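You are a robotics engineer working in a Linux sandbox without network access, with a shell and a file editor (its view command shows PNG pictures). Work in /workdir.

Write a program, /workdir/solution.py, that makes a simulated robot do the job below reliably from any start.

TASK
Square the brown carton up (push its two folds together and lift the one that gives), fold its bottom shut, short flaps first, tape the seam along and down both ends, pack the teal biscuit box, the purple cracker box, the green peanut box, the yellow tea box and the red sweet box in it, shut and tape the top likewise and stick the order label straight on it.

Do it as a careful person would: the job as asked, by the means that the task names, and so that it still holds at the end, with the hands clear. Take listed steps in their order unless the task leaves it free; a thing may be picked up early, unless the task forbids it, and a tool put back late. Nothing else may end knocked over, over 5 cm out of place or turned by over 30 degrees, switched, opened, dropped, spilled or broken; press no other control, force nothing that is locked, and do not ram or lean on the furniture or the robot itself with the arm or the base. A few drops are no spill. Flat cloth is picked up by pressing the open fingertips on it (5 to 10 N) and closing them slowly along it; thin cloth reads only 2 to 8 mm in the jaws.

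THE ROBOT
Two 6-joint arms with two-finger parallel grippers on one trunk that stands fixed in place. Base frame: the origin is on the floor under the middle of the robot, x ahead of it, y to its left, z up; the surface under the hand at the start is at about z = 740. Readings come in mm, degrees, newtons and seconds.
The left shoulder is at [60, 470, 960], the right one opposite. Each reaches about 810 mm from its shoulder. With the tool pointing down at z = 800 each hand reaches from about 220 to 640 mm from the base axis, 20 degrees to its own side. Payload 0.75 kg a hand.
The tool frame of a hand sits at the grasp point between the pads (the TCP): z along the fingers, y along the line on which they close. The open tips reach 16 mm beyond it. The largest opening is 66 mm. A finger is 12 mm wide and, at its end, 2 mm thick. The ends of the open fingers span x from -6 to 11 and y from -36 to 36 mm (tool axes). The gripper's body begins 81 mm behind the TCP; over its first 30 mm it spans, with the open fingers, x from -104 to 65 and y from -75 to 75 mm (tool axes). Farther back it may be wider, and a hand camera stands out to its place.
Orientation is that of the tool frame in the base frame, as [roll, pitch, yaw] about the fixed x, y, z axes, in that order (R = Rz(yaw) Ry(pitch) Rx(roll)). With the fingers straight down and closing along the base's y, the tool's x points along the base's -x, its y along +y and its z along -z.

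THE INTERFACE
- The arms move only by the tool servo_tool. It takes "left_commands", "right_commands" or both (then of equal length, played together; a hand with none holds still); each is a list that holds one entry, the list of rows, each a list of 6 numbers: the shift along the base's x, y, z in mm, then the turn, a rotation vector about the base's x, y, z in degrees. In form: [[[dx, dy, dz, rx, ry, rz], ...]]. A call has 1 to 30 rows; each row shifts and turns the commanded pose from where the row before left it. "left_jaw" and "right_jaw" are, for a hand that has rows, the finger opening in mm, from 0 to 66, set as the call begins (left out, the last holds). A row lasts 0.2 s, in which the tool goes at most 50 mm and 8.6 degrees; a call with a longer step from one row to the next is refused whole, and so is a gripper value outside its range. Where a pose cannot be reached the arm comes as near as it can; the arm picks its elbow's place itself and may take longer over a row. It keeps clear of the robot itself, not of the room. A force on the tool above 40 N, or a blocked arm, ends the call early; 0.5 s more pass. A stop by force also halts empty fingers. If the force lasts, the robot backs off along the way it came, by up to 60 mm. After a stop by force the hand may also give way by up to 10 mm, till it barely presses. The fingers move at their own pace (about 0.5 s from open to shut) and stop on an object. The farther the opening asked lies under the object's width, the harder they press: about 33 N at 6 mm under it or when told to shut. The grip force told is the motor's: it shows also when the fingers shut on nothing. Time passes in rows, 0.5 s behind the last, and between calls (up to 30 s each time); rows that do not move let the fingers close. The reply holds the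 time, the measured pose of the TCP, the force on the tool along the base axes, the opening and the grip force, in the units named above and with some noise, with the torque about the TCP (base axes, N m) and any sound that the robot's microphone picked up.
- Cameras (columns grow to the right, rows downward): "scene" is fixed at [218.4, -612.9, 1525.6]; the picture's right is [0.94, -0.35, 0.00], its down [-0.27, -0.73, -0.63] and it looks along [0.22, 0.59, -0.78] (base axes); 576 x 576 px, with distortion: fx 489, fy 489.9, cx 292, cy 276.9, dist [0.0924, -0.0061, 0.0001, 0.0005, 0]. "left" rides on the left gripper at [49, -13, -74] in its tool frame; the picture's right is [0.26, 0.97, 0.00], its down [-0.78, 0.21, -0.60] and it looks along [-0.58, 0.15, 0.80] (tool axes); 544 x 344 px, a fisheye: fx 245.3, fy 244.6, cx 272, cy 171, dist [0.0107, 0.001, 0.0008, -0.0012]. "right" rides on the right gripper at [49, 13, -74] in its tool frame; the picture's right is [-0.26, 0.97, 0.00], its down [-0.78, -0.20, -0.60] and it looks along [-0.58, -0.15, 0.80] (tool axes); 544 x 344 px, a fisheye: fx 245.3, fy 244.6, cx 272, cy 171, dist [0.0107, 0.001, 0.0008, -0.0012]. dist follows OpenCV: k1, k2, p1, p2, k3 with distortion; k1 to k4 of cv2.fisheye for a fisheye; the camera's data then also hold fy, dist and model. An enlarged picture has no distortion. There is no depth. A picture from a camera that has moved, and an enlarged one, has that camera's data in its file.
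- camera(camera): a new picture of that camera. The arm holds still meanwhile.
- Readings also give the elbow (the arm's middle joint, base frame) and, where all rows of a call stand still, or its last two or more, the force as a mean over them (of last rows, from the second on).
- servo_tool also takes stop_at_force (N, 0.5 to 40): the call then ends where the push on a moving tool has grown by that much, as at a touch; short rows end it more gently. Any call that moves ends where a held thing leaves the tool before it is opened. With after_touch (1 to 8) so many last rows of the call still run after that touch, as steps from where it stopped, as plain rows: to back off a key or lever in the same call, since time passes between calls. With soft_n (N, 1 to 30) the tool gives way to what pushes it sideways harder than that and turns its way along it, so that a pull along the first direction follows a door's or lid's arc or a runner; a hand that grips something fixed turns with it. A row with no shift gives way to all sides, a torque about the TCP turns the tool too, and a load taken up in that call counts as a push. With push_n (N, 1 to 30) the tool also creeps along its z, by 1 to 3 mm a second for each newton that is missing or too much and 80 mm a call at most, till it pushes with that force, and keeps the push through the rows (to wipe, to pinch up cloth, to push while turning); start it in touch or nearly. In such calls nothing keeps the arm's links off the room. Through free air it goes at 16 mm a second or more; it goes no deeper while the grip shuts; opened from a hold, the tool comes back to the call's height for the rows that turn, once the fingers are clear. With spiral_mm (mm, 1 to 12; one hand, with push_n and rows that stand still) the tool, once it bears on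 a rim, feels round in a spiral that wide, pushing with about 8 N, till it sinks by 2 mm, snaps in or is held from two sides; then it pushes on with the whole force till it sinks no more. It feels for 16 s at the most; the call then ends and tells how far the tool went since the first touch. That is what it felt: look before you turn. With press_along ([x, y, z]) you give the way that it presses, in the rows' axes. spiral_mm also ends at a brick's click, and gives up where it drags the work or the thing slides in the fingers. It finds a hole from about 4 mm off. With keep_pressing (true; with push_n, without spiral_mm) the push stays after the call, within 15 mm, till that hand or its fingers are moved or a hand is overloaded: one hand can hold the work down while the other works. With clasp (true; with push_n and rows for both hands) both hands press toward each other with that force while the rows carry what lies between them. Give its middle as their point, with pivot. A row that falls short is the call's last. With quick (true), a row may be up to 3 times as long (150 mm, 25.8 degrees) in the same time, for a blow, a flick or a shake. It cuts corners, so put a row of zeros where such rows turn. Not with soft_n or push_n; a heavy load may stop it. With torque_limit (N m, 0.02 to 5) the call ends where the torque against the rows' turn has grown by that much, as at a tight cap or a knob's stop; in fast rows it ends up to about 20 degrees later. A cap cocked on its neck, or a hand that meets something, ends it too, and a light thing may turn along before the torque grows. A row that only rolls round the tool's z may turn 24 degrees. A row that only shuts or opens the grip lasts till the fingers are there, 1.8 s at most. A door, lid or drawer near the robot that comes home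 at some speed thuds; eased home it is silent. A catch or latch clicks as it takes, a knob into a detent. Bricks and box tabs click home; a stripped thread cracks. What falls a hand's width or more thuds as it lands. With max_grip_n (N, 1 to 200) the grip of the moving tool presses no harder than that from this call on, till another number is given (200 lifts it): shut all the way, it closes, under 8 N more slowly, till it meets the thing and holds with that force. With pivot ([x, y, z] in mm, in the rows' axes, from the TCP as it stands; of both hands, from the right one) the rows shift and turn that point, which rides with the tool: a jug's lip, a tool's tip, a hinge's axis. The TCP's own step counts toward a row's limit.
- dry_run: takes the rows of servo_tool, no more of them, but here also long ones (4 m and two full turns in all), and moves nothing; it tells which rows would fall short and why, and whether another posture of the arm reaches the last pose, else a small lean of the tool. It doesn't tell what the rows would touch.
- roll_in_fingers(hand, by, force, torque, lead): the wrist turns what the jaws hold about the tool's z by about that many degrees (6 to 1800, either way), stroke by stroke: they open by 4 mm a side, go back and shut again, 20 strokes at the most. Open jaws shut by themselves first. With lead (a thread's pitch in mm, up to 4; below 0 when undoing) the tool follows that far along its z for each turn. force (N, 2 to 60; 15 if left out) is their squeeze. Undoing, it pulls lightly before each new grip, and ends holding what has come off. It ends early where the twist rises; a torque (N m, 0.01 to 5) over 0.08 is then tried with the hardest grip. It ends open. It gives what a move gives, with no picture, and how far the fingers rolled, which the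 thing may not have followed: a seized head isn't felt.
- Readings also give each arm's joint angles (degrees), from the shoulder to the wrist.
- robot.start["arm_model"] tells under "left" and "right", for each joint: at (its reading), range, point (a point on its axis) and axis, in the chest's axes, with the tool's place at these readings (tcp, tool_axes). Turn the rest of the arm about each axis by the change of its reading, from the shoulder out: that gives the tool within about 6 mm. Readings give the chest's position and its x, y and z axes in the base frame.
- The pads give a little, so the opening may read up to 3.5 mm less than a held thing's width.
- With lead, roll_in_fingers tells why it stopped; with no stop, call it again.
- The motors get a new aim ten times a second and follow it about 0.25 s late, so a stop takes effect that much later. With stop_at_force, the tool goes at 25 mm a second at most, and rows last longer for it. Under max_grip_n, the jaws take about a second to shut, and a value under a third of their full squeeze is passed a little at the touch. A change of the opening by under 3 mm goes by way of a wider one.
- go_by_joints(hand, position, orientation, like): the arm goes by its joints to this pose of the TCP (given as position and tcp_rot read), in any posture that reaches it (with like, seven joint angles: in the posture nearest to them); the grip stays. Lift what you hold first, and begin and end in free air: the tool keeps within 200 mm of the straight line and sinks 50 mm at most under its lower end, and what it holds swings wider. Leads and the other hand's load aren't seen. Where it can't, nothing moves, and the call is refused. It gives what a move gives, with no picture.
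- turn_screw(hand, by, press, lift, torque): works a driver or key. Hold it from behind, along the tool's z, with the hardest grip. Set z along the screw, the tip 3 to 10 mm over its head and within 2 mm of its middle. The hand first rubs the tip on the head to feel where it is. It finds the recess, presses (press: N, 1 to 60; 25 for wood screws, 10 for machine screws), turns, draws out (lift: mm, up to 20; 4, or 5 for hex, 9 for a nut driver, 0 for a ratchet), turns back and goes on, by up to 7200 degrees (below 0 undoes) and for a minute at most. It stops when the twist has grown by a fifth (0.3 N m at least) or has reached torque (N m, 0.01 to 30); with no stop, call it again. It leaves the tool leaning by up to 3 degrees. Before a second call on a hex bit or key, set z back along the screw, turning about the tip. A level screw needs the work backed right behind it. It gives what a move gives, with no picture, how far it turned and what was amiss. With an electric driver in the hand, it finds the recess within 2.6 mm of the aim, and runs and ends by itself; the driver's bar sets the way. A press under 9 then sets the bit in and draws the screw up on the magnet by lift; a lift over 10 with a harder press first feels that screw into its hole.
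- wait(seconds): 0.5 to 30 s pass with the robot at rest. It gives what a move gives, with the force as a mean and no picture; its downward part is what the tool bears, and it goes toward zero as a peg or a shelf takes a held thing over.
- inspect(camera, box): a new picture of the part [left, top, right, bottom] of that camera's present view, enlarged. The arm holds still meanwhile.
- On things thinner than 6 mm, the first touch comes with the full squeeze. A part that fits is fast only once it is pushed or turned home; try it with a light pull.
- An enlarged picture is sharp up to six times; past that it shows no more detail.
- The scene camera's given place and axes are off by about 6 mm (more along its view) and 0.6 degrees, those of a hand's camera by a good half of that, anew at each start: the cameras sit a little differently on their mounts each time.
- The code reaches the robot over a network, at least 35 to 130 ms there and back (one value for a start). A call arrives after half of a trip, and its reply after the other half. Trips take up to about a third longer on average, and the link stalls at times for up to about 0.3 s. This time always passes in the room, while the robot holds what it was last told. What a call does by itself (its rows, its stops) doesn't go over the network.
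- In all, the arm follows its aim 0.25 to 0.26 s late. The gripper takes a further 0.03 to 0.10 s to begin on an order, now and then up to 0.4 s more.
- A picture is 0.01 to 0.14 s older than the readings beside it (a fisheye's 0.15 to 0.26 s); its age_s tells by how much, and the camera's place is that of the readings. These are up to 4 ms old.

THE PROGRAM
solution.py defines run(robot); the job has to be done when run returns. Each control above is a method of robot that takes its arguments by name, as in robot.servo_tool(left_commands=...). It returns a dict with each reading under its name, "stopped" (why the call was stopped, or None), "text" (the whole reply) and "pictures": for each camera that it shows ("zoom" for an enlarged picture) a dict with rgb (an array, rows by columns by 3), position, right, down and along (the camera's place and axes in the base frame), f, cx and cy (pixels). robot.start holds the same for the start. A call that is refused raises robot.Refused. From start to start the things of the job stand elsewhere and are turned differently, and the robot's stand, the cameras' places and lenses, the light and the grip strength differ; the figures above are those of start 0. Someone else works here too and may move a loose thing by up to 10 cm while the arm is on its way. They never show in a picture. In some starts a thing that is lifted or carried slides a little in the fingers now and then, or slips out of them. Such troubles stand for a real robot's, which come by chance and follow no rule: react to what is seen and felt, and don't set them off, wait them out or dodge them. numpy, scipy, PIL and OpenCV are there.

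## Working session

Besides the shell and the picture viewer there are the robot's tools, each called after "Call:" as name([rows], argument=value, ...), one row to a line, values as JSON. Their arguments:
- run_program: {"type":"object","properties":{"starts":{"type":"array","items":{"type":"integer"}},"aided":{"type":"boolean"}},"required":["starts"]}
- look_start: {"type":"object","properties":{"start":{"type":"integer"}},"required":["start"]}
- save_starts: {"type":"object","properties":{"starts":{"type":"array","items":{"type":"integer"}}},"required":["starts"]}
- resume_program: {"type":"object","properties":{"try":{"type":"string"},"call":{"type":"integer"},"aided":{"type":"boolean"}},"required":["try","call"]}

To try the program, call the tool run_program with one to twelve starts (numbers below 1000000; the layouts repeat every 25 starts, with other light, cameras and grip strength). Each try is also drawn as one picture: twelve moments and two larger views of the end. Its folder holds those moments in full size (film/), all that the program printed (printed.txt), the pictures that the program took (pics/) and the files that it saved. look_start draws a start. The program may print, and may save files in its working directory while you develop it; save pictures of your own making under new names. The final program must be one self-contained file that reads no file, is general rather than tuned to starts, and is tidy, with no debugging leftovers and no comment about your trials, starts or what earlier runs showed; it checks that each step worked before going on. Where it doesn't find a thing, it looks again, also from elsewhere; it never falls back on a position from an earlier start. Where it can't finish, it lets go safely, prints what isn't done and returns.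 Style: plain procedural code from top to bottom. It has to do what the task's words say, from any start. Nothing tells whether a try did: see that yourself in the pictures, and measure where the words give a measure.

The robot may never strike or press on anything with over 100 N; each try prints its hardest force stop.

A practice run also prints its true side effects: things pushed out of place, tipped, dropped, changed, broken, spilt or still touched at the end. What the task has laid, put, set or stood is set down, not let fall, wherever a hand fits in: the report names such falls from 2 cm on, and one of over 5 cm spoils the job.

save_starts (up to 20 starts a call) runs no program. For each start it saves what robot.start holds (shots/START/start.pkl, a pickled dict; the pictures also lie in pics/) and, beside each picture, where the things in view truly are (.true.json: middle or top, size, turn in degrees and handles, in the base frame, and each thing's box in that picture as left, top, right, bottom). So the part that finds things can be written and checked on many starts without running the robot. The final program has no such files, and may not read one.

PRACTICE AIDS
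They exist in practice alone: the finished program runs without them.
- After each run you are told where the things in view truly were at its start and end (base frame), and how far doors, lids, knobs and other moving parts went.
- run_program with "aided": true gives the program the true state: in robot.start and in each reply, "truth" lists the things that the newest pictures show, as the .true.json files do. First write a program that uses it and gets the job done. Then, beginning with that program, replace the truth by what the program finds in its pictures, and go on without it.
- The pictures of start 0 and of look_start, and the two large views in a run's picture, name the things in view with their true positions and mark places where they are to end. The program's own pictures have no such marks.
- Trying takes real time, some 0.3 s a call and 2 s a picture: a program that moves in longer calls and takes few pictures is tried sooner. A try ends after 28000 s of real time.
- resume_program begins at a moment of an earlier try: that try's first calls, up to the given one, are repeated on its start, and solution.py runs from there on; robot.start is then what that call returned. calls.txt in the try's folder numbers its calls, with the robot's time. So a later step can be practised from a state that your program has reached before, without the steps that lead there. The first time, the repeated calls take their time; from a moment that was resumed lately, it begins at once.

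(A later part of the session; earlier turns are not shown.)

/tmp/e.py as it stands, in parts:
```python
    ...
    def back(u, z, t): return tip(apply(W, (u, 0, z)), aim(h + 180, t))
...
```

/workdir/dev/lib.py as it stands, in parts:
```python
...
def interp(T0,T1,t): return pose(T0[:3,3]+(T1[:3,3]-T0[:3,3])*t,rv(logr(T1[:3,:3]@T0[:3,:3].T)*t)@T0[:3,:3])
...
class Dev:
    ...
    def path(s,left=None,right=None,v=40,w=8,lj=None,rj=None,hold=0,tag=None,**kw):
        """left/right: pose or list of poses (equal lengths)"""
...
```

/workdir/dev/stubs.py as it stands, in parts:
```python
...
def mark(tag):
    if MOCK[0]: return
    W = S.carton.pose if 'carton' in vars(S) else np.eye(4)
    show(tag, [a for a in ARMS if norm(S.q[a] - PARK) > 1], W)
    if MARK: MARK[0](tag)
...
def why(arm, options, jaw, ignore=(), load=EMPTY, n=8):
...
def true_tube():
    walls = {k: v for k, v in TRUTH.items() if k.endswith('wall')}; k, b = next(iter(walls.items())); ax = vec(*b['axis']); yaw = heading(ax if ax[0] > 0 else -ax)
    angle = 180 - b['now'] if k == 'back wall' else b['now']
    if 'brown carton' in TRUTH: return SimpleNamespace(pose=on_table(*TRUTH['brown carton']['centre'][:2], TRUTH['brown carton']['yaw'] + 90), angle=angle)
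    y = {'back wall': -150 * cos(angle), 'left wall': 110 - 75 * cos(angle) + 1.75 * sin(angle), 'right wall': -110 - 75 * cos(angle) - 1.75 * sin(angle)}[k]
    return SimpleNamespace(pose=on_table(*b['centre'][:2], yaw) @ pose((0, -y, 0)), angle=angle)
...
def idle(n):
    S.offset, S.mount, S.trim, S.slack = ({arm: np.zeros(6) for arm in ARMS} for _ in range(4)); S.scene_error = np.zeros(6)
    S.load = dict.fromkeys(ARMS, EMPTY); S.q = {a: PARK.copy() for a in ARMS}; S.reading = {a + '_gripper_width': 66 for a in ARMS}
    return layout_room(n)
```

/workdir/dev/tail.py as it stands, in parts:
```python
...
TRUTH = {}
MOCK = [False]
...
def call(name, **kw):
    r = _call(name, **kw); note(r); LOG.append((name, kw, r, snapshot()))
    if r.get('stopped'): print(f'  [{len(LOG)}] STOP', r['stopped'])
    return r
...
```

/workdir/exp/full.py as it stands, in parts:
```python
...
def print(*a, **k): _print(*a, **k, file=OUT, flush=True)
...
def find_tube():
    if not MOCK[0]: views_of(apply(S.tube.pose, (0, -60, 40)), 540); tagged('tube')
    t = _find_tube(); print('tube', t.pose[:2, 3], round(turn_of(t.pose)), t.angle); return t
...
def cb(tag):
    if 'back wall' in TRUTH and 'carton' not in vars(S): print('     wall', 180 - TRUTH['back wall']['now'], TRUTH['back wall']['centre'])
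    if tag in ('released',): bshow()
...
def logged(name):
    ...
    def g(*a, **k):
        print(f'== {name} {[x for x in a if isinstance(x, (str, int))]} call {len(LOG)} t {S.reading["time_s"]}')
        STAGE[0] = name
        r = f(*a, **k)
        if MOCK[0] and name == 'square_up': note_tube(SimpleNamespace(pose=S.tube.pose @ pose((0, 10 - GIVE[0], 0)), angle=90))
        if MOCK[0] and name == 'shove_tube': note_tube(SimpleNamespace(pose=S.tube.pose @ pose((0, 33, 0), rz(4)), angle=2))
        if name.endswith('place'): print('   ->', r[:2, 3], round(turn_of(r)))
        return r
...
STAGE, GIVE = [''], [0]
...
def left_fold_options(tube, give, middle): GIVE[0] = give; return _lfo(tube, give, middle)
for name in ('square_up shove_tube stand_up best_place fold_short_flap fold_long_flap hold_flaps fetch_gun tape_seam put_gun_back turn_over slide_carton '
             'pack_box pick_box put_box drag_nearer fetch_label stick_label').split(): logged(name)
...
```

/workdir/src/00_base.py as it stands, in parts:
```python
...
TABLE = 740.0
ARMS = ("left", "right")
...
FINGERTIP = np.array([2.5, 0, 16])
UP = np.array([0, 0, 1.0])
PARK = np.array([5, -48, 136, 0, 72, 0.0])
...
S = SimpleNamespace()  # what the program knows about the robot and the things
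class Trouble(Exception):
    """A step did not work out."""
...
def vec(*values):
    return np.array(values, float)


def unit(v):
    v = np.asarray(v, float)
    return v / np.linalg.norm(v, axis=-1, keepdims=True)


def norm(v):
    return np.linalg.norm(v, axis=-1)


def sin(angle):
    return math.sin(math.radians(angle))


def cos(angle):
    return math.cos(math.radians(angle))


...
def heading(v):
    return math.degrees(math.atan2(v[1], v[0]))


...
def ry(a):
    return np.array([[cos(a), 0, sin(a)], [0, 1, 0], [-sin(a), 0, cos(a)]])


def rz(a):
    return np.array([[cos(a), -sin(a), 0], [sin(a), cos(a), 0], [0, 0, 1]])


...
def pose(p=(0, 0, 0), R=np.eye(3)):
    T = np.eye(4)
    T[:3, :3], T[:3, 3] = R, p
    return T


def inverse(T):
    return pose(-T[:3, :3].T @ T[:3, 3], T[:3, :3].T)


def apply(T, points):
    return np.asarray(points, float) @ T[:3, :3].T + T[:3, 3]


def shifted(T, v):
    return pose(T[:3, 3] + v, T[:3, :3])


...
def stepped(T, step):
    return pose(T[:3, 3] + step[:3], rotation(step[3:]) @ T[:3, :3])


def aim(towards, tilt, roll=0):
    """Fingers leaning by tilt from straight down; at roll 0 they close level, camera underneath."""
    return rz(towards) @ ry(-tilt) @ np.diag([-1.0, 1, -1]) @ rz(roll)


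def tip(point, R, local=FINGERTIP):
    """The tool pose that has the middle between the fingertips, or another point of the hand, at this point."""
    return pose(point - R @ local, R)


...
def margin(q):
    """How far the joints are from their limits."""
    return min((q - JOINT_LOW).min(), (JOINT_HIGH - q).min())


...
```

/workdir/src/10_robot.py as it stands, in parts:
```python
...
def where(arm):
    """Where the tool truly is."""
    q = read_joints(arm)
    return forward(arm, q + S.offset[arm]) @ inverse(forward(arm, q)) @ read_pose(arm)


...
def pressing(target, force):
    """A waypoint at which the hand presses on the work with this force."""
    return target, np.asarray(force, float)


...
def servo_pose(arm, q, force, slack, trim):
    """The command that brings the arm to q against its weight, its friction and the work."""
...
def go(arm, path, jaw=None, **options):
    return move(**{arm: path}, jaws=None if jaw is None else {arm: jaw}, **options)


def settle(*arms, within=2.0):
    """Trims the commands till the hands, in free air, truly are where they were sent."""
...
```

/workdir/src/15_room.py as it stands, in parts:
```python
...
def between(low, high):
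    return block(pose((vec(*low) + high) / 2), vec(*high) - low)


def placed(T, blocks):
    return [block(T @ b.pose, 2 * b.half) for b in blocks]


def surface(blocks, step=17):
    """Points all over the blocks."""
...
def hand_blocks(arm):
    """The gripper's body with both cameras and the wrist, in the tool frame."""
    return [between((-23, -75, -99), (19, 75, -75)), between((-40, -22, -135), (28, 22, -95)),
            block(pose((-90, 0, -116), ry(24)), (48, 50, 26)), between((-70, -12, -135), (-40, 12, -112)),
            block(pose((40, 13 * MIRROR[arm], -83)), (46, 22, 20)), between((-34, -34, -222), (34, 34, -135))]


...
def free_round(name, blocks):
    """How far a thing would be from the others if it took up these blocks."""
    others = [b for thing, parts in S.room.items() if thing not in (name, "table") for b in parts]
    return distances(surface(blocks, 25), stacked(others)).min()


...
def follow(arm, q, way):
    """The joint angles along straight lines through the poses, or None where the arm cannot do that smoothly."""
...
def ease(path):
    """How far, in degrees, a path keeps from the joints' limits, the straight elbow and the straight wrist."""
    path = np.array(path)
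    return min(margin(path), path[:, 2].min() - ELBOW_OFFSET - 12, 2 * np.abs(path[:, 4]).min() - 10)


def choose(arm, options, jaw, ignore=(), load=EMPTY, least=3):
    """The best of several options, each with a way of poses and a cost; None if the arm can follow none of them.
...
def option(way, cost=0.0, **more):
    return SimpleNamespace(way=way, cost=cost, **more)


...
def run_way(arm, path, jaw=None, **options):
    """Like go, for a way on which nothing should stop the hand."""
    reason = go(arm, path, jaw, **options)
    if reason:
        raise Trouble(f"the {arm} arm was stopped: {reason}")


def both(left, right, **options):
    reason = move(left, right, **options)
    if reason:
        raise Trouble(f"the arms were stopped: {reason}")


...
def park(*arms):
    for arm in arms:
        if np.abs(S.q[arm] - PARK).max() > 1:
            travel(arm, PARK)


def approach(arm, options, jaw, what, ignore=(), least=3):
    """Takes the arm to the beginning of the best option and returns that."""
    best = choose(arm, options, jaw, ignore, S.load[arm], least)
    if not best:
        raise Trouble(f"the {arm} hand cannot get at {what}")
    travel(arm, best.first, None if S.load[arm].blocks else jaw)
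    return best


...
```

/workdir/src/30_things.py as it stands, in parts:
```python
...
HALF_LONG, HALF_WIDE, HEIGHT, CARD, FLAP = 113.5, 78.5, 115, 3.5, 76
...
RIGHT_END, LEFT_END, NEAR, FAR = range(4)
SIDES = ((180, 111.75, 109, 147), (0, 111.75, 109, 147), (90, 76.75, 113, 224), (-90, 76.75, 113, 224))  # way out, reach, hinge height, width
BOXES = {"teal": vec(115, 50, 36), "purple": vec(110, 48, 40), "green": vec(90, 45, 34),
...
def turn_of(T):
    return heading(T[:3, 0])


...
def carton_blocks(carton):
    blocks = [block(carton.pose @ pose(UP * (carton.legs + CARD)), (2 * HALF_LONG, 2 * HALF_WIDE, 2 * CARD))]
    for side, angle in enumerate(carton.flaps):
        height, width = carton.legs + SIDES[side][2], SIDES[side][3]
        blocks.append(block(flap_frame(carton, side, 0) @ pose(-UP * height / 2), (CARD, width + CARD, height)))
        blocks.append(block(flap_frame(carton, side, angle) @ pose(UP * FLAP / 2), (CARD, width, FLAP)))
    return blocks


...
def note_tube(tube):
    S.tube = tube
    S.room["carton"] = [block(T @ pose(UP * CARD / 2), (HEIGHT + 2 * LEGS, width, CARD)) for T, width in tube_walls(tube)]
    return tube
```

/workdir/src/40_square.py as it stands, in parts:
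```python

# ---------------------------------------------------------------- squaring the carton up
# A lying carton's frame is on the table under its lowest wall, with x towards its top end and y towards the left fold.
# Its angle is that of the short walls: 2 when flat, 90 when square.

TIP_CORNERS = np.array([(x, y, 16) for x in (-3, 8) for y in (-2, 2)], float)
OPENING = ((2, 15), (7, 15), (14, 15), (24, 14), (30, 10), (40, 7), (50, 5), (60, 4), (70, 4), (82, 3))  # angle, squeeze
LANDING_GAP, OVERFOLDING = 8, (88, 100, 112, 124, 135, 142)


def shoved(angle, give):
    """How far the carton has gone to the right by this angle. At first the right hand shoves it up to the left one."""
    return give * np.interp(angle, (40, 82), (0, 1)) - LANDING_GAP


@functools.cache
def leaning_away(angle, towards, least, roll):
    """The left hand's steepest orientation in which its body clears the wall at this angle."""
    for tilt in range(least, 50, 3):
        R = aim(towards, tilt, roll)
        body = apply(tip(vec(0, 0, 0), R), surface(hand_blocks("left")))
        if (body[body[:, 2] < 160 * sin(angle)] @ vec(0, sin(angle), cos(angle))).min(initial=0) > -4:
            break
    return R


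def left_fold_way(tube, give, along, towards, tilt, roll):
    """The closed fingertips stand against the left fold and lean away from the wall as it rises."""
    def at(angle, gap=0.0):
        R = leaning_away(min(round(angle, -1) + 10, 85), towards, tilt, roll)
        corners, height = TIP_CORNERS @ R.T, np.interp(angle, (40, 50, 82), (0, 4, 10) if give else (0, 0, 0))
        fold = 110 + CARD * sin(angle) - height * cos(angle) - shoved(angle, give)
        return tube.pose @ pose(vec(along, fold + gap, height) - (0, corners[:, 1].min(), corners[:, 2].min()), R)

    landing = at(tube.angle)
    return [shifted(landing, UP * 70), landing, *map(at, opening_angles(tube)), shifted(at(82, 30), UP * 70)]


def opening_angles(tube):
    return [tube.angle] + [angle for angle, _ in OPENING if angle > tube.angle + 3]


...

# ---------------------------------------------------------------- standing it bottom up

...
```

Call:
resume_program(try="067_start2", call=41, aided=true)

```text
start 2: the program ran to its end; ended at 226 s after 128 calls; force stops 0; side effects: none; picture: runs/076_start2/film.png
truly, at the start (base frame, mm): brown carton middle [434.0, 50.0, 742.0], turned -90.0 degrees; teal biscuit box middle [359.0, 225.0, 758.0], turned 2.0 degrees; brown carton inside top [384.0, 50.0, 818.0], turned -90.0 degrees; purple cracker box middle [319.0, 326.0, 760.0], turned 175.0 degrees; green peanut box middle [509.0, 253.0, 757.0], turned -135.0 degrees; yellow tea box middle [667.0, 123.0, 761.0], turned 96.0 degrees; red sweet box middle [606.0, 313.0, 753.0], turned -93.0 degrees; order label middle [649.0, -145.0, 815.0], turned -90.0 degrees; brown carton back bottom flap middle [340.0, -100.0, 751.0], turned to 0.0 degrees (shut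 90.0, open 0.0); brown carton front bottom flap middle [340.0, 50.0, 742.0], turned to 0.0 degrees (shut 90.0, open 0.0); brown carton back wall middle [434.0, -100.0, 751.0], turned to 178.0 degrees (shut 90.0, open 0.0); brown carton left bottom flap middle [344.0, 85.0, 748.0], turned to 0.0 degrees (shut 90.0, open 0.0); brown carton left wall middle [434.0, 85.0, 748.0], turned to 2.0 degrees (shut 90.0, open 0.0); brown carton back top flap middle [528.0, -100.0, 751.0], turned to 0.0 degrees (shut 90.0, open 0.0); brown carton front top flap middle [528.0, 50.0, 742.0], turned to 0.0 degrees (shut 90.0, open 0.0); brown carton left top flap middle [524.0, 85.0, 748.0], turned to 0.0 degrees (shut 90.0, open 0.0)
truly, at the end (base frame, mm): brown carton middle [380.0, 49.0, 742.0], turned -100.0 degrees; teal biscuit box middle [359.0, 225.0, 758.0], turned 2.0 degrees; brown carton inside top [331.0, 58.0, 818.0], turned -100.0 degrees; purple cracker box middle [319.0, 326.0, 760.0], turned 175.0 degrees; green peanut box middle [509.0, 253.0, 757.0], turned -135.0 degrees; yellow tea box middle [667.0, 123.0, 761.0], turned 96.0 degrees; red sweet box middle [606.0, 313.0, 753.0], turned -93.0 degrees; order label middle [649.0, -145.0, 815.0], turned -90.0 degrees; brown carton left wall middle [386.0, 84.0, 748.0], turned to 2.0 degrees (shut 90.0, open 0.0); brown carton right wall middle [348.0, -133.0, 744.0], turned to 2.0 degrees (shut 90.0, open 0.0); brown carton left top flap middle [475.0, 68.0, 748.0], turned to 0.0 degrees (shut 90.0, open 0.0); brown carton right top flap middle [436.0, -149.0, 744.0], turned to 0.0 degrees (shut 90.0, open 0.0); brown carton left bottom flap middle [298.0, 99.0, 748.0], turned to 0.0 degrees (shut 90.0, open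 0.0); brown carton back wall middle [354.0, -98.0, 751.0], turned to 178.0 degrees (shut 90.0, open 0.0); brown carton right bottom flap middle [259.0, -117.0, 744.0], turned to 0.1 degrees (shut 90.0, open 0.0); brown carton front top flap middle [472.0, 33.0, 742.0], turned to 0.1 degrees (shut 90.0, open 0.0)
truly, parts that move: brown carton back bottom flap turns from 90 (shut) to 0 (open) degrees: 0 at the start, 0 to 0 on the way, 0 at the end; brown carton front bottom flap turns from 90 (shut) to 0 (open) degrees: 0 at the start, 0 to 0.1 on the way, 0.1 at the end; brown carton back wall turns from 90 (shut) to 0 (open) degrees: 178 at the start, 165.7 to 178 on the way, 178 at the end; brown carton left bottom flap turns from 90 (shut) to 0 (open) degrees: 0 at the start, 0 to 0 on the way, 0 at the end; brown carton left wall turns from 90 (shut) to 0 (open) degrees: 2 at the start, 2 to 14.3 on the way, 2 at the end; brown carton back top flap turns from 90 (shut) to 0 (open) degrees: 0 at the start, 0 to 0 on the way, 0 at the end; brown carton front top flap turns from 90 (shut) to 0 (open) degrees: 0 at the start, 0 to 0.1 on the way, 0.1 at the end; brown carton left top flap turns from 90 (shut) to 0 (open) degrees: 0 at the start, 0 to 0 on the way, 0 at the end
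(-85, 25, 0) (85, 24, 0) h7: 8.7 9.0 L4.9 |2.0 z4 f6 |2.0 z19 f2 |2.0 z21 f6 |4.4 z25 f10 F 16 Lz -0.1 [398.  38.] 0
(-85, 25, 0) (85, 24, 0) h5.5: 4.7 5.6 L4.9 |2.0 z0 f13 |4.3 z16 f6 F 10 Lz -0.1 [382.  39.] 1
(-85, 25, 0) (85, 24, 0) h8.5: 8.5 9.0 L4.8 |2.0 z4 f7 |2.0 z22 f-1 F 10 Lz -0.1 [382.  35.] 0
(-85, 25, 0) (85, 17, 0) h7: 6.6 6.6 L4.9 |2.0 z4 f8 |2.0 z19 f5 |2.0 z22 f8 |8.8 z26 f10 F 16 Lz 0.1 [383.  37.] 0
(-85, 25, 0) (85, 17, 0) h8.5: 8.3 9.6 L4.8 |2.0 z7 f8 |2.0 z25 f0 F 10 Lz -0.1 [381.  37.] 0
(-85, 18, 0) (85, 24, 0) h7: 7.8 6.7 L3.6 |2.0 z2 f1 |2.0 z16 f2 |2.0 z20 f4 |2.0 z23 f7 |6.0 z26 f9 F 19 Lz 0.0 [383.  39.] 1
(-85, 31, 0) (85, 24, 0) h7: 7.1 7.8 L5.7 |2.0 z4 f6 |2.0 z19 f2 |2.0 z22 f6 |2.0 z25 f7 |2.0 z29 f12 |2.0 z32 f14 |14.3 z36 f14 F 25 Lz -0.2 [381.  36.] 0
(-85, 25, 0) (85, 30, 0) h7: 5.7 8.8 L4.8 |2.0 z3 f12 |2.0 z21 f-1 F 10 Lz 0.0 [384.  39.] 0
(-85, 25, 0) (85, 10, 0) h8.5: 9.0 10.6 L4.5 |2.0 z7 f12 |2.0 z26 f-2 F 10 Lz -0.2 [385.  36.] 0
(-85, 25, 0) (85, 24, 0) h7: 7.0 7.8 L4.9 |2.0 z3 f12 |3.4 z16 f7 |8.7 z21 f8 F 13 Lz -0.1 [380.  35.] 2
```

```bash
cd /workdir
cat /tmp/t1.py; cat src/75_flip.py src/88_places.py src/90_run.py; grep -n "def drag_nearer" -A32 src/80_pack.py
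```

```text
import sys; sys.path.insert(0,'/workdir/dev')
from sol import *
for n in range(25):
    d=idle(n); t=time.time(); tube=S.tube
    R=right_fold_options(tube); b=choose('right',R,0,['carton','table','left'],least=-3)
    if not b: print(n,'no right'); why('right',R,0,['carton','table','left'],n=3); continue
    L=left_fold_options(tube,b.give,b.along); l=choose('left',L,0,['carton','table','right'],least=-3)
    o=f'{n} R give {b.give} along {b.along} cost {b.cost:.1f} score {b.score:.0f}'
    if l:
        T=inverse(tube.pose)@l.way[1]; o+=f' | L x {apply(T,FINGERTIP)[0]:.0f} tilt {math.degrees(math.acos(-T[2,2])):.0f} to {heading(T[:3,2]):.0f} yz {T[2,1]:.1f} xz {T[2,0]:.1f} last {math.degrees(math.acos(-l.way[-1][2,2])):.0f} ease {ease(follow("left",l.first,l.way)):.0f} cost {l.cost:.1f} score {l.score:.0f}'
    print(o,len(L),f'{time.time()-t:.1f}s')
    if not l: why('left',L,0,['carton','table','right'],n=3)


# ---------------------------------------------------------------- turning the carton over

CLASP_HEIGHT, CLASP_LIFT, CLASP_FORCE = 112, 165, 8


def turning_over(start, end, sense):
    """The poses of the carton's frame, raised to the height at which it is clasped: up, round and down."""
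    stages = [(0, CLASP_HEIGHT), *((t, CLASP_LIFT) for t in np.linspace(0, 1, 13)), (1, CLASP_LIFT - 15),
              (1, LEGS + HEIGHT - CLASP_HEIGHT)]
    poses = [stepped(start, difference(start, end) * t) @ pose(UP * height, rx(sense * 180 * t)) for t, height in stages]
    for C in poses[1:-2]:
        C[0, 3] += max(0, 350 - apply(C, (HALF_LONG, 0, 0))[0])
    return poses


def clasp_way(poses, side, turns):
    """A hand's way on the carton's left (1) or right (-1) end, from clear of the wall to clear of it again."""
    way = [C @ tip(vec(side * HALF_LONG, 0, 0), R) for C, R in zip(poses, turns)]
    return [shifted(way[0], poses[0][:3, 0] * 18 * side + UP * 8), *way, shifted(way[-1], poses[-1][:3, 0] * 15 * side + UP * 10)]


def driver_options(start, end):
    """The left hand turns the carton with its spread fingertips, on which it rocks to keep off the table."""
    options = []
    for sense, roll, first, last in itertools.product((1, -1), (0, 180), (15, 30, 42), (20, 32, 45)):
        pitches = [first] + [0] * 13 + [-0.7 * last, -last]
        way = clasp_way(turning_over(start, end, sense), 1, [aim(180, 90 - pitch, roll) for pitch in pitches])
        options.append(option(way, (first + last) / 20))
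    return options


def pivot_options(poses):
    """The carton turns on the right hand's closed fingertips."""
    options = []
    for oblique, tilt, roll in itertools.product((-45, -35, -20), (50, 60, 70), (-60, 0, 60, 120, 180)):
        R = aim(oblique, tilt, roll)
        if apply(tip(vec(0, 0, 0), R), surface(hand_blocks("right")))[:, 0].max() < -18:
            way = clasp_way(poses, -1, itertools.repeat(R))
            options.append(option(way, 25 * (1 - cos(oblique) * sin(tilt))))
    return options


def clasp(left_way, right_way, poses):
    """Both hands press on the carton's ends while they go their ways."""
    left, right = ([pressing(T, sign * CLASP_FORCE * C[:3, 0]) for T, C in zip(way[1:], poses)]
                   for way, sign in ((left_way, -1), (right_way, 1)))
    settle(*ARMS)
    both([left_way[1], left[0]], [right_way[1], right[0]], speed=6, hold=2)
    mark("clasped")
    both(left[1:], right[1:], speed=11, turn=5, hold=2)
    mark("moved")
    both(left_way[-2:], right_way[-2:], speed=8)


def turn_over(place):
    start = find_carton().pose
    driver = approach("left", driver_options(start, place), 60, "the carton's left end", ["carton"], least=0)
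    poses = turning_over(start, place, 0)
    clasp(driver.way, approach("right", pivot_options(poses), 0, "the carton's right end", ["carton"], least=0).way, poses)
    note_carton(standing(place, 0))


def sliding_options(carton, place):
    """The left hand's spread fingertips and the right hand's closed ones shove the carton along the table."""
    poses = [stepped(carton.pose, difference(carton.pose, place) * t) @ pose(UP * (70 + carton.legs / 2)) for t in np.linspace(0, 1, 6)]
    return poses, [option(clasp_way(poses, 1, itertools.repeat(aim(180, tilt))), abs(tilt - 50) / 5) for tilt in (35, 42, 50, 60)]


def slide_carton(place):
    poses, options = sliding_options(S.carton, place)
    driver = approach("left", options, 60, "the carton's left end", ["carton"], least=0)
    pivot = approach("right", pivot_options(poses), 0, "the carton's right end", ["carton"], least=0)
    clasp(driver.way, pivot.way, poses)
    note_carton(standing(place, S.carton.legs, S.carton.flaps))


# ---------------------------------------------------------------- where the carton should stand

CLOSING_TURNS, SQUARE_TURNS = (130, 136, 142, 148), (80, 90, 100)


def task(arm, options, jaw, ignore=("carton",), load=EMPTY):
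    best = choose(arm, options, jaw, [*ignore, *ARMS], load, least=0)
    return best.score if best else -math.inf


def rating(carton, tasks):
    """The score of the hardest of the tasks if the carton stood so."""
    noted, S.room["carton"], worst = S.room["carton"], carton_blocks(carton), math.inf
    for score in tasks(carton):
        worst = min(worst, score)
        if worst == -math.inf:
            break
    S.room["carton"] = noted
    return worst


def taping_tasks(carton):
    yield task("right", taping_options(carton), 22, ("carton", "gun"), gun_load())
    yield task("left", steadying_options(carton), 0)
    yield task("left", holding_options(carton), 62)
    yield task("right", gun_options(S.gun_home), 50, ("gun", "table"))


def closing_tasks(carton):
    """Folding the flaps turns the carton a little and draws it towards the robot."""
    yield from taping_tasks(carton)
    for side in (NEAR, FAR):
        yield task("right", long_flap_options(carton, side), 36)
    for side in (LEFT_END, RIGHT_END):
        yield task("right", short_flap_options(carton, side), 66)
    for turn in (-4, 4):
        yield max(min(taping_tasks(standing(carton.pose @ pose((0, 15, 0), rz(turn)), carton.legs))), 5)


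def packing_tasks(carton):
    """Better the more boxes can be packed from where they lie, and if the carton can be closed on the spot."""
    packers = packers_of(carton)
    direct = packers and [name for name in BOXES if name in S.room and packer_for(name, S.boxes[name], packers, 10)]
    yield 10 * len(direct) + 10 * len(packers) + 0.6 * max(0, rating(carton, closing_tasks)) if packers else -math.inf


def labelling_tasks(carton):
    yield task("left", dabbing_options(carton), 44)
    yield max(min(task("right", laying_options(carton, peeling.roll), 0), task("right", [peeling], 24, ("feeder",)))
              for peeling in peeling_options(S.label))


def best_place(start, turns, shape, tasks, can_bring):
    """The best place for the tasks among those that the carton, with these legs and flaps, can be brought to."""
    rated = []
    for x, y, turn in itertools.product((375, 395, 415, 435), range(-270, 131, 20), turns):
        carton = standing(on_table(x, y, turn), *shape)
        room = free_round("carton", carton_blocks(carton))
        if room > 15 and y < S.leftmost - 60:
            bonus = min(room, 45) / 4 - norm((carton.pose - start)[:3, 3]) / 70 - abs(x - 410) / 12
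            rated.append((rating(carton, tasks) + bonus, carton.pose))
    for score, place in sorted(rated, key=lambda entry: -entry[0])[:40]:
        if score > -math.inf and can_bring(place):
            return place
    raise Trouble("there is no good place for the carton")


def can_clasp(poses, drivers, low=60, wide=HALF_WIDE):
    """Whether the hands can take the carton through these poses, in which it reaches this low and this wide."""
    swept = [b for C in poses[1:] for b in placed(C, [between((-HALF_LONG, -wide, -low), (HALF_LONG, wide, 0))])]
    return free_round("carton", swept) > 5 and task("left", drivers, 60) > 0 and task("right", pivot_options(poses), 0) > -8


def standing_place(tube):
    return best_place(tube.pose, CLOSING_TURNS, (LEGS,), closing_tasks, lambda place: task("right", standing_options(tube, place), 50) > 0)


def packing_place(carton):
    return best_place(carton.pose, CLOSING_TURNS + SQUARE_TURNS, (0,), packing_tasks,
                      lambda place: can_clasp(turning_over(carton.pose, place, 0)[:-2], driver_options(carton.pose, place), 125, 105))


def make_room_for(tasks, turns):
    """Shoves the carton to a better place, unless the tasks can be done where it stands."""
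    carton = find_carton()
    if rating(carton, tasks) < 4:
        park(*ARMS)
        slide_carton(best_place(carton.pose, turns, (carton.legs, carton.flaps), tasks,
                                lambda place: can_clasp(*sliding_options(carton, place))))
        park(*ARMS)


# ---------------------------------------------------------------- the job

def erect():
    for _ in range(4):
        if find_tube().angle > 72:
            break
        square_up()
    stand_up(standing_place(S.tube))
    park("right")


def close_and_tape():
    make_room_for(closing_tasks, CLOSING_TURNS)
    for side in (RIGHT_END, LEFT_END) * 3:
        if find_carton().flaps[side] < 80:
            fold_short_flap(side)
    make_room_for(taping_tasks, CLOSING_TURNS)
    fold_long_flap(NEAR)
    fold_long_flap(FAR)
    hold_flaps()
    fetch_gun()
    tape_seam()
    put_gun_back()
    park(*ARMS)


def pack():
    turn_over(packing_place(find_carton()))
    park(*ARMS)
    for plan in PACKING:
        pack_box(*plan)
    park(*ARMS)


def label():
    make_room_for(labelling_tasks, SQUARE_TURNS + (110, 120))
    stick_label(fetch_label())
    park(*ARMS)


def run(robot):
    take_over(robot)
    both(PARK, PARK)
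    S.scene = look("scene")
    find_everything()
    erect()
    close_and_tape()
    pack()
    close_and_tape()
    label()
114:def drag_nearer(name):
115-    """Pulls a box that no hand can grip towards the nearer shoulder, with the spread fingertips on its top."""
116-    T, size = S.boxes[name], BOXES[name]
117-    arm = min(ARMS, key=lambda arm: norm(T[:3, 3] - SHOULDER[arm]))
118-    home, options = heading(SHOULDER[arm] - T[:3, 3]), []
119-    for way_off, distance, twist in itertools.product((0, -25, 25, -50, 50, -75, 75), (70, 110), (0, -25, 25, -50, 50)):
120-        step = np.r_[rz(home + way_off)[:, 0] * distance, 0, 0, twist]
121-        end = stepped(T, step)
122-        room = free_round(name, [block(stepped(T, step * t), size) for t in (0.25, 0.5, 0.75, 1)])
123-        awkward = norm((end[:3, 3] - SHOULDER[arm])[:2]) - 90 * abs(cos(turn_of(end) - home))
124-        for side, tilt in itertools.product((90, -90), (35, 45, 55)) if room > 6 else ():
125-            press = tip(vec(0, 0, size[2] / 2), aim(side, tilt))
126-            way = [shifted(T @ press, UP * 35), T @ press, end @ press, shifted(end @ press, UP * 45)]
127-            options.append(option(way, max(awkward - 560, 0) / 4 - min(room, 25) / 2 + abs(twist) / 12, press=press, step=step))
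128-    park(ARMS[arm == "left"])
129-    best = approach(arm, options, min(size[0] - 30, 60), f"the {name} box", [name])
130-    T = find_box(name)
131-    run_way(arm, shifted(T @ best.press, UP * 12))
132-    settle(arm)
133-    end = stepped(T, best.step)
134-    run_way(arm, [T @ best.press, pressing(T @ best.press, -UP * 6)], speed=6, hold=1)
135-    mark("pressed")
136-    run_way(arm, pressing(end @ best.press, -UP * 6), speed=10, turn=4, hold=1)
137-    mark("dragged")
138-    run_way(arm, [end @ best.press, shifted(end @ best.press, UP * 45)], speed=15)
139-    note_box(name, end)
140-
141-
142-def take_box(name, packers):
143-    """Moves the box till an arm can pack it, picks it up, and returns that arm."""
144-    for _ in range(9):
145-        arm = packer_for(name, find_box(name), packers, 10)
146-        if arm:
```

```bash
cd /workdir; python3 - <<'E'
s=open('src/40_square.py').read()
b=s.index('# ---------------------------------------------------------------- standing it bottom up')
new='''

# ---------------------------------------------------------------- squaring the carton up
# A lying carton's frame is on the table under its lowest wall, with x towards its top end and y towards the left fold.
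# Its angle is that of the short walls: 2 when flat, 90 when square. Flat, it gives only if the fingertips' edges
# bear on the folds right between the two layers of card; pressed higher or lower, it lifts as a whole.

TIP_CORNERS = np.array([(x, y, 16) for x in (-3, 8) for y in (-2, 2)], float)
FINGER_SIDE = vec(-5.4, 0, 9.8)
OPENING = ((2, 12), (7, 17), (14, 20), (24, 18), (32, 11), (40, 7), (50, 5), (60, 4), (70, 4), (82, 3))  # angle, squeeze
LANDING_GAP, OVERFOLDING = 7, (88, 100, 112, 124, 135, 142)


def shoved(angle, give):
    """How far the carton has gone to the right by this angle. At first the right hand shoves it up to the left one."""
    return give * np.interp(angle, (40, 82), (0, 1)) - LANDING_GAP


def opening_angles(tube):
    return [tube.angle] + [angle for angle, _ in OPENING if angle > tube.angle + 3]


@functools.cache
def leaning_away(angle, towards, least, roll):
    """The left hand's steepest orientation in which its body clears the wall at this angle."""
    for tilt in range(least, 50, 3):
        R = aim(towards, tilt, roll)
        body = apply(tip(vec(0, 0, 0), R), surface(hand_blocks("left")))
        if (body[body[:, 2] < 160 * sin(angle)] @ vec(0, sin(angle), cos(angle))).min(initial=0) > -4:
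            break
    return R


def left_fold_way(tube, give, along, towards, tilt, roll):
    """The closed fingertips stand against the left fold and lean away from the wall as it rises."""
    def at(angle, gap=0.0):
        R = leaning_away(min(round(angle, -1) + 10, 85), towards, tilt, roll)
        corners, height = TIP_CORNERS @ R.T, np.interp(angle, (40, 50, 82), (0, 4, 10) if give else (0, 0, 0))
        fold = 110 + CARD * sin(angle) - height * cos(angle) - shoved(angle, give)
        return tube.pose @ pose(vec(along, fold + gap, height) - (0, corners[:, 1].min(), corners[:, 2].min()), R)

    landing = at(tube.angle)
    return [shifted(landing, UP * 70), landing, *map(at, opening_angles(tube)), shifted(at(82, 30), UP * 70)]


def right_fold_way(tube, give, along, towards, first_tilt, last_tilt):
    """The side of the closed fingers takes the right fold up, leans over it, and presses it on past square and back."""
    def at(angle, gap=0.0):
        tilt = np.interp(angle, (24, 45, 62, 82, 112, 135), (first_tilt, 2, -16, -25, -27, last_tilt))
        R = ry(-np.interp(angle, (100, 135), (0, 20))) @ aim(np.interp(angle, (24, 100), (towards, 85)), tilt)
        height = 2 * CARD + 150 * sin(angle) - np.interp(tube.angle, (4, 10), (0, 5))
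        return tube.pose @ tip(vec(along, -110 - 150 * cos(angle) - shoved(angle, give) - gap, height), R, FINGER_SIDE)

    landing = at(tube.angle, 2 * LANDING_GAP + 1)
    past = map(at, opening_angles(tube) + [*OVERFOLDING, 120, 100, 85])
    return [shifted(landing, UP * 70), landing, *past, shifted(at(85, 40), UP * 50)]


def right_fold_options(tube):
    options = []
    for give, along, towards, first, last in itertools.product((0, 50, 100, 150), (-10, -36, 25), (85, 72), (23, 17), (-27, -12)):
        cost = give / 12 + abs(along + 15) / 10 + (85 - towards) / 8 + (23 - first) / 4 + (last + 27) / 3
        options.append(option(right_fold_way(tube, give, along, towards, first, last), cost, give=give, along=along))
    return options


def left_fold_options(tube, give, middle):
    options = []
    for along, towards, roll in itertools.product((42, 20, -2, -24, -44), (-100, -86, -72, -60), (0, 180)):
        cost = abs(along - middle - 15) / 10 + ((towards + 86) / 11) ** 2 + roll / 120
        options.append(option(left_fold_way(tube, give, along, towards, 22 if roll else 25, roll), cost))
    return options


def squaring_score(tube):
    right = choose("right", right_fold_options(tube), 0, ["carton", "table", "left"], least=2)
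    left = right and choose("left", left_fold_options(tube, right.give, right.along), 0, ["carton", "table", "right"], least=2)
    return min(left.score, right.score) if left else -math.inf


def dragging_options(tube, place):
    """The right hand's spread fingertips press on the flat carton and take it along."""
    options = []
    for across, towards, tilt in itertools.product((-80, -130), (0, 30, 60), (15, 30)):
        press = tip(vec(0, across, 12), aim(towards, tilt))
        way = [shifted(tube.pose @ press, UP * 50), tube.pose @ press, place @ press, shifted(place @ press, UP * 50)]
        options.append(option(way, tilt / 10 - across / 25))
    return options


def make_room_at_folds(tube):
    """Draws the flat carton to a place where both hands get at its folds."""
    if squaring_score(tube) > 8:
        return tube
    places = []
    for x, y, turn in itertools.product((0, -35, -70), (0, -15, 15, -30, 30, 55), (0, -8, 8)):
        step = vec(x, y, 0, 0, 0, turn)
        swept = [placed(stepped(tube.pose, step * t), [between((-132, -260, 0), (132, 110, 12))])[0] for t in (0.5, 1)]
        moved = SimpleNamespace(pose=stepped(tube.pose, step), angle=tube.angle)
        if free_round("carton", swept) > 9 and apply(moved.pose, (0, -75, 0))[0] > 335:
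            places.append((norm(step[:3]) / 20 + abs(turn) / 6, moved))
    best, best_score = tube, -math.inf
    for cost, moved in sorted(places, key=lambda entry: entry[0]):
        if best_score < 12 - cost and (score := min(squaring_score(moved), 14) - cost) > best_score:
            best, best_score = moved, score
    if np.allclose(best.pose, tube.pose):
        return tube
    above, start, end, away = approach("right", dragging_options(tube, best.pose), 60, "the flat carton", ["carton"]).way
    run_way("right", [shifted(start, UP * 10), pressing(start, -UP * 7)], speed=12, hold=1)
    pull = unit(end[:3, 3] - start[:3, 3] + 1e-6) * 3
    run_way("right", [pressing(end, pull - UP * 7), end, away], speed=9, turn=3)
    note_tube(best)
    park("right")
    return find_tube()


def touch_down(targets):
    """Lowers the fingertips till something holds them up. Tells for each hand how far above its target that is."""
    above = dict.fromkeys(targets, 2.5)
    for k in range(5):
        before = above
        both(*(pressing(shifted(targets[arm], UP * (before[arm] - 2.5)), -UP * 3) if arm in targets else None for arm in ARMS), speed=6, hold=1)
        above = {arm: where(arm)[2, 3] - targets[arm][2, 3] for arm in targets}
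        if k and all(before[arm] - above[arm] < 1 for arm in targets):
            break
    return above


def most_force(arm, direction):
    """The force that the soft arm can bring up without its command running too far ahead."""
    rest, pushing = (servo_pose(arm, S.q[arm], direction * newtons, 0, 0) for newtons in (0, 10))
    return 10 * 47 / norm((pushing - rest)[:3, 3])


def finger_distance():
    return norm(apply(where("left"), FINGERTIP) - apply(where("right"), FINGER_SIDE))


def square_up():
    """Squeezes the two folds and lifts the right one. The card springs back, so it is folded past square and held."""
    tube = make_room_at_folds(S.tube) if S.tube.angle < 15 else S.tube
    best = approach("right", right_fold_options(tube), 0, "the right fold", ["carton", "table"], least=-3)
    left = approach("left", left_fold_options(tube, best.give, best.along), 0, "the left fold", ["carton", "table"], least=-3).way
    right, across, angles, flat = best.way, tube.pose[:3, 1], opening_angles(tube), tube.angle < 5
    both(shifted(left[1], UP * 18), shifted(right[1], UP * 18), speed=20)
    settle(*ARMS)
    on_table = shifted(right[1], UP * (TABLE - apply(right[1], TIP_CORNERS)[:, 2].min()))
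    above = touch_down({"left": left[1], **({"right": on_table} if flat else {})})
    mark(f"landed {above}")
    if max(above.values()) > 6:
        raise Trouble("a fingertip did not come down beside the fold")
    left = [shifted(T, UP * above["left"]) for T in left]
    right = [shifted(T, UP * (above["right"] + S.fold_height) * flat) for T in right] if flat else right
    both(pressing(left[1], -UP * 5), [shifted(right[1], UP), shifted(right[1], across * 3)], speed=5)
    settle("right", within=0.7)
    run_way("right", pressing(right[2], across * 5), speed=5, hold=2)
    mark("shoved")
    left, right = ([shifted(T, (where(arm) - way[2])[:3, 3] * (1, 1, 0)) for T in way] for arm, way in zip(ARMS, (left, right)))
    line = unit((apply(left[2], FINGERTIP) - apply(right[2], FINGER_SIDE)) * (1, 1, 0))
    squeezes = np.minimum(np.interp(angles, *zip(*OPENING)), most_force("right", line))
    for k, (angle, f) in enumerate(zip(angles, squeezes)):
        down = 3 + 0.4 * f if angle < 45 or not best.give else 0
        both(pressing(left[2 + k], -line * min(0.7 * f + 1, most_force("left", line)) - UP * down),
             pressing(right[2 + k], line * f - UP * (2 if angle < 5 else max(0, angle - 24) * f / 40)), speed=7, turn=4, hold=k == 0)
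        mark(f"opening {angle} {f:.0f} {finger_distance():.1f}")
        if k == 0:
            closed = finger_distance()
        if flat and angle <= 24 and finger_distance() < 355:
            S.fold_height -= 1.4
            raise Trouble("a fingertip slid over the fold")
        if flat and angle == 24 and finger_distance() > closed - 4:
            S.fold_height += 1
            both(pressing(left[2], -line * 4 - UP * 5), pressing(right[2], line * 5), speed=12)
            raise Trouble("the carton lifted without opening")
    square, *past, back1, back2, back3, away = right[2 + len(angles):]
    run_way("right", pressing(square, across * 3 - UP * 14), speed=8, hold=1)
    mark("pressed")
    run_way("left", left[-1], speed=20)
    S.room["carton"] = placed(tube.pose, [between((-132, -114 - best.give, 0), (132, 120 - best.give, 157))])
    park("left")
    for T in past:
        run_way("right", pressing(T, across - UP * 10), speed=10, turn=3)
        mark("past")
    call("wait", seconds=8)
    run_way("right", [back1, back2, back3, away], speed=12)
    mark("squared")
    note_tube(SimpleNamespace(pose=tube.pose @ pose((0, LANDING_GAP - best.give, 0)), angle=88))
    park("right")


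'''
open('src/40_square.py','w').write(new+s[b:])

s=open('src/30_things.py').read()
s=s.replace("SIDES = ((180, 111.75, 109, 147), (0, 111.75, 109, 147), (90, 76.75, 113, 224), (-90, 76.75, 113, 224))","SIDES = ((180, 111.75, 109, 144), (0, 111.75, 109, 144), (90, 76.75, 113, 214), (-90, 76.75, 113, 214))")
s=s.replace("(CARD, width + CARD, height)","(CARD, width + 13, height)")
open('src/30_things.py','w').write(s)

s=open('src/15_room.py').read()
s=s.replace('''def approach(arm''','''def withdraw(*arms):
    """After a mishap the hands stop pressing, rise clear of what they touch, and park."""
    for arm in arms:
        if np.abs(S.q[arm] - PARK).max() > 1:
            here = where(arm)
            ways = [[here, shifted(here, UP * up - here[:3, 2] * back)] for up, back in ((50, 10), (30, 40), (0, 50), (20, 0))]
            paths = filter(None, (follow(arm, S.q[arm], way) for way in ways))
            go(arm, next((path for path in paths if margin(path) > 0), [S.q[arm]]), speed=12)
    park(*arms)


def approach(arm''')
open('src/15_room.py','w').write(s)

s=open('src/90_run.py').read()
s=s.replace('''    for _ in range(4):
        if find_tube().angle > 72:
            break
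        square_up()
''','''    S.fold_height = 0
    for _ in range(8):
        if find_tube().angle > 72:
            break
        try:
            square_up()
        except Trouble as trouble:
            print("trying again:", trouble)
            withdraw(*ARMS)
''')
open('src/90_run.py','w').write(s)
s=open('exp/full.py').read()
s=s.replace("""        if MOCK[0] and name == 'square_up': note_tube(SimpleNamespace(pose=S.tube.pose @ pose((0, 10 - GIVE[0], 0)), angle=90))
        if MOCK[0] and name == 'shove_tube': note_tube(SimpleNamespace(pose=S.tube.pose @ pose((0, 33, 0), rz(4)), angle=2))
""","").replace("square_up shove_tube","square_up make_room_at_folds")
s=s.replace("""    if 'back wall' in TRUTH and 'carton' not in vars(S): print('     wall', 180 - TRUTH['back wall']['now'], TRUTH['back wall']['centre'])""","""    if any(k.endswith('wall') for k in TRUTH) and 'carton' not in vars(S): t = true_tube(); print('     wall', round(t.angle), t.pose[:2, 3], round(turn_of(t.pose)))""")
open('exp/full.py','w').write(s)
E
grep -n "SIDES" src/*.py | grep -v "^src/30"; cat > /tmp/t1.py <<'E'
import sys; sys.path.insert(0,'/workdir/dev')
from sol import *
for n in range(25):
    d=idle(n); t=time.time(); tube=S.tube
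    R=right_fold_options(tube); b=choose('right',R,0,['carton','table','left'],least=-3)
    if not b: print(n,'no right'); why('right',R,0,['carton','table','left'],n=3); continue
    L=left_fold_options(tube,b.give,b.along); l=choose('left',L,0,['carton','table','right'],least=-3)
    T=inverse(tube.pose)@b.way[1]
    o=f'{n} R give {b.give} along {b.along} tilt {math.degrees(math.acos(-T[2,2])):.0f} to {heading(T[:3,2]):.0f} cost {b.cost:.1f} score {b.score:.0f}'
    if l:
        T=inverse(tube.pose)@l.way[1]; o+=f' | L x {apply(T,FINGERTIP)[0]:.0f} tilt {math.degrees(math.acos(-T[2,2])):.0f} to {heading(T[:3,2]):.0f} last {math.degrees(math.acos(-l.way[-1][2,2])):.0f} ease {ease(follow("left",l.first,l.way)):.0f} cost {l.cost:.1f} score {l.score:.0f}'
    print(o,f'{time.time()-t:.1f}s')
    if not l: why('left',L,0,['carton','table','right'],n=2)
E
timeout 500 python3 /tmp/t1.py | cut -c1-170
```

```text
src/60_flaps.py:19:        way.append(carton.pose @ tip(vec(sign * u, across, carton.legs + SIDES[side][2] - below), aim(-90, tilt)))
0 R give 0 along -10 tilt 23 to 85 cost 0.5 score 27 | L x 19 tilt 25 to -100 last 40 ease 19 cost 3.1 score 26 0.9s
1 R give 0 along -10 tilt 23 to 72 cost 2.1 score 26 | L x -21 tilt 22 to -72 last 28 ease 6 cost 6.0 score 2 0.8s
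2 R give 150 along -36 tilt 23 to 85 cost 14.6 score 14 | L x 20 tilt 25 to -86 last 40 ease 21 cost 4.1 score 18 1.0s
3 R give 0 along -10 tilt 23 to 85 cost 0.5 score 28 0.7s
    0: no path; reachable nnnnnnnnnnnnn
    1: no path; reachable nnnnnnnnnnnnn
4 R give 150 along -36 tilt 23 to 85 cost 14.6 score 6 | L x 19 tilt 25 to -100 last 40 ease 22 cost 5.7 score 23 0.7s
5 R give 50 along -10 tilt 23 to 85 cost 4.7 score 22 | L x 45 tilt 22 to -72 last 28 ease 22 cost 6.8 score 21 1.0s
6 R give 50 along -10 tilt 17 to 85 cost 6.2 score 22 | L x 24 tilt 22 to -60 last 31 ease 5 cost 8.6 score 10 0.8s
7 R give 50 along -36 tilt 23 to 85 cost 6.3 score 22 | L x 42 tilt 25 to -86 last 40 ease 26 cost 6.3 score 22 0.9s
8 R give 50 along -10 tilt 23 to 85 cost 4.7 score 24 | L x -45 tilt 25 to -100 last 40 ease 28 cost 6.5 score 22 0.8s
9 R give 100 along -36 tilt 23 to 85 cost 10.4 score 18 | L x -45 tilt 25 to -100 last 40 ease 34 cost 3.9 score 10 0.8s
10 R give 150 along -10 tilt 23 to 85 cost 13.0 score 16 | L x -2 tilt 25 to -86 last 40 ease 22 cost 0.7 score 10 1.0s
11 R give 0 along -10 tilt 17 to 85 cost 2.0 score 10 | L x -3 tilt 22 to -100 last 31 ease 25 cost 3.8 score 5 1.5s
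12 R give 0 along -10 tilt 23 to 85 cost 0.5 score 28 | L x 23 tilt 22 to -72 last 28 ease 29 cost 4.6 score 5 0.9s
13 R give 0 along -10 tilt 23 to 85 cost 0.5 score 28 0.9s
    34: ease 20 q [ 48  35  73  18  24 -89]..[ 54  50  94  64  44 -42] teal -11
    35: ease 19 q [ 51  37  71  15  32 126]..[ 54  51  86  28  47 141] teal -8 purple 9
14 R give 100 along -10 tilt 17 to 85 cost 10.3 score 18 | L x -2 tilt 25 to -86 last 40 ease 17 cost 0.7 score 28 0.7s
15 R give 0 along -10 tilt 23 to 85 cost 0.5 score 28 | L x -42 tilt 25 to -60 last 43 ease 13 cost 10.5 score 18 0.7s
16 R give 50 along -10 tilt 17 to 85 cost 6.2 score 22 | L x 41 tilt 25 to -100 last 40 ease 27 cost 5.3 score 14 0.9s
17 R give 0 along -10 tilt 23 to 85 cost 0.5 score 28 | L x -1 tilt 22 to -86 last 28 ease 15 cost 2.2 score 26 0.8s
18 R give 0 along -10 tilt 23 to 85 cost 0.5 score 28 | L x 21 tilt 22 to -86 last 28 ease 24 cost 3.0 score 17 0.9s
19 R give 50 along -36 tilt 23 to 72 cost 7.9 score 5 | L x -23 tilt 22 to -86 last 28 ease 14 cost 1.8 score 26 1.4s
20 R give 50 along -36 tilt 17 to 85 cost 7.8 score 20 | L x -45 tilt 25 to -100 last 40 ease 30 cost 3.9 score 11 0.9s
21 R give 150 along -36 tilt 23 to 85 cost 14.6 score 14 | L x 19 tilt 25 to -100 last 40 ease 17 cost 5.7 score 23 0.8s
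22 R give 100 along -36 tilt 23 to 85 cost 10.4 score 16 0.8s
    33: ease 37 q [ 36  16 111  34  26  77]..[ 44  33 123  58  36  94] teal -5
    32: ease 36 q [  35   16  114   39   27 -125]..[ 41  34 124  80  37 -92] teal -4
23 R give 0 along -10 tilt 23 to 85 cost 0.5 score 28 | L x -3 tilt 22 to -100 last 31 ease 18 cost 3.8 score 8 0.9s
24 R give 0 along -36 tilt 17 to 72 cost 5.2 score 12 1.3s
    0: ease 30 q [  36   19  110   30   20 -135]..[ 44  34 126 101  30 -60] teal -14 purple 15
    1: ease 30 q [ 39  18 108  24  20  76]..[ 44  33 121  71  32 126] teal -14 purple 1
```

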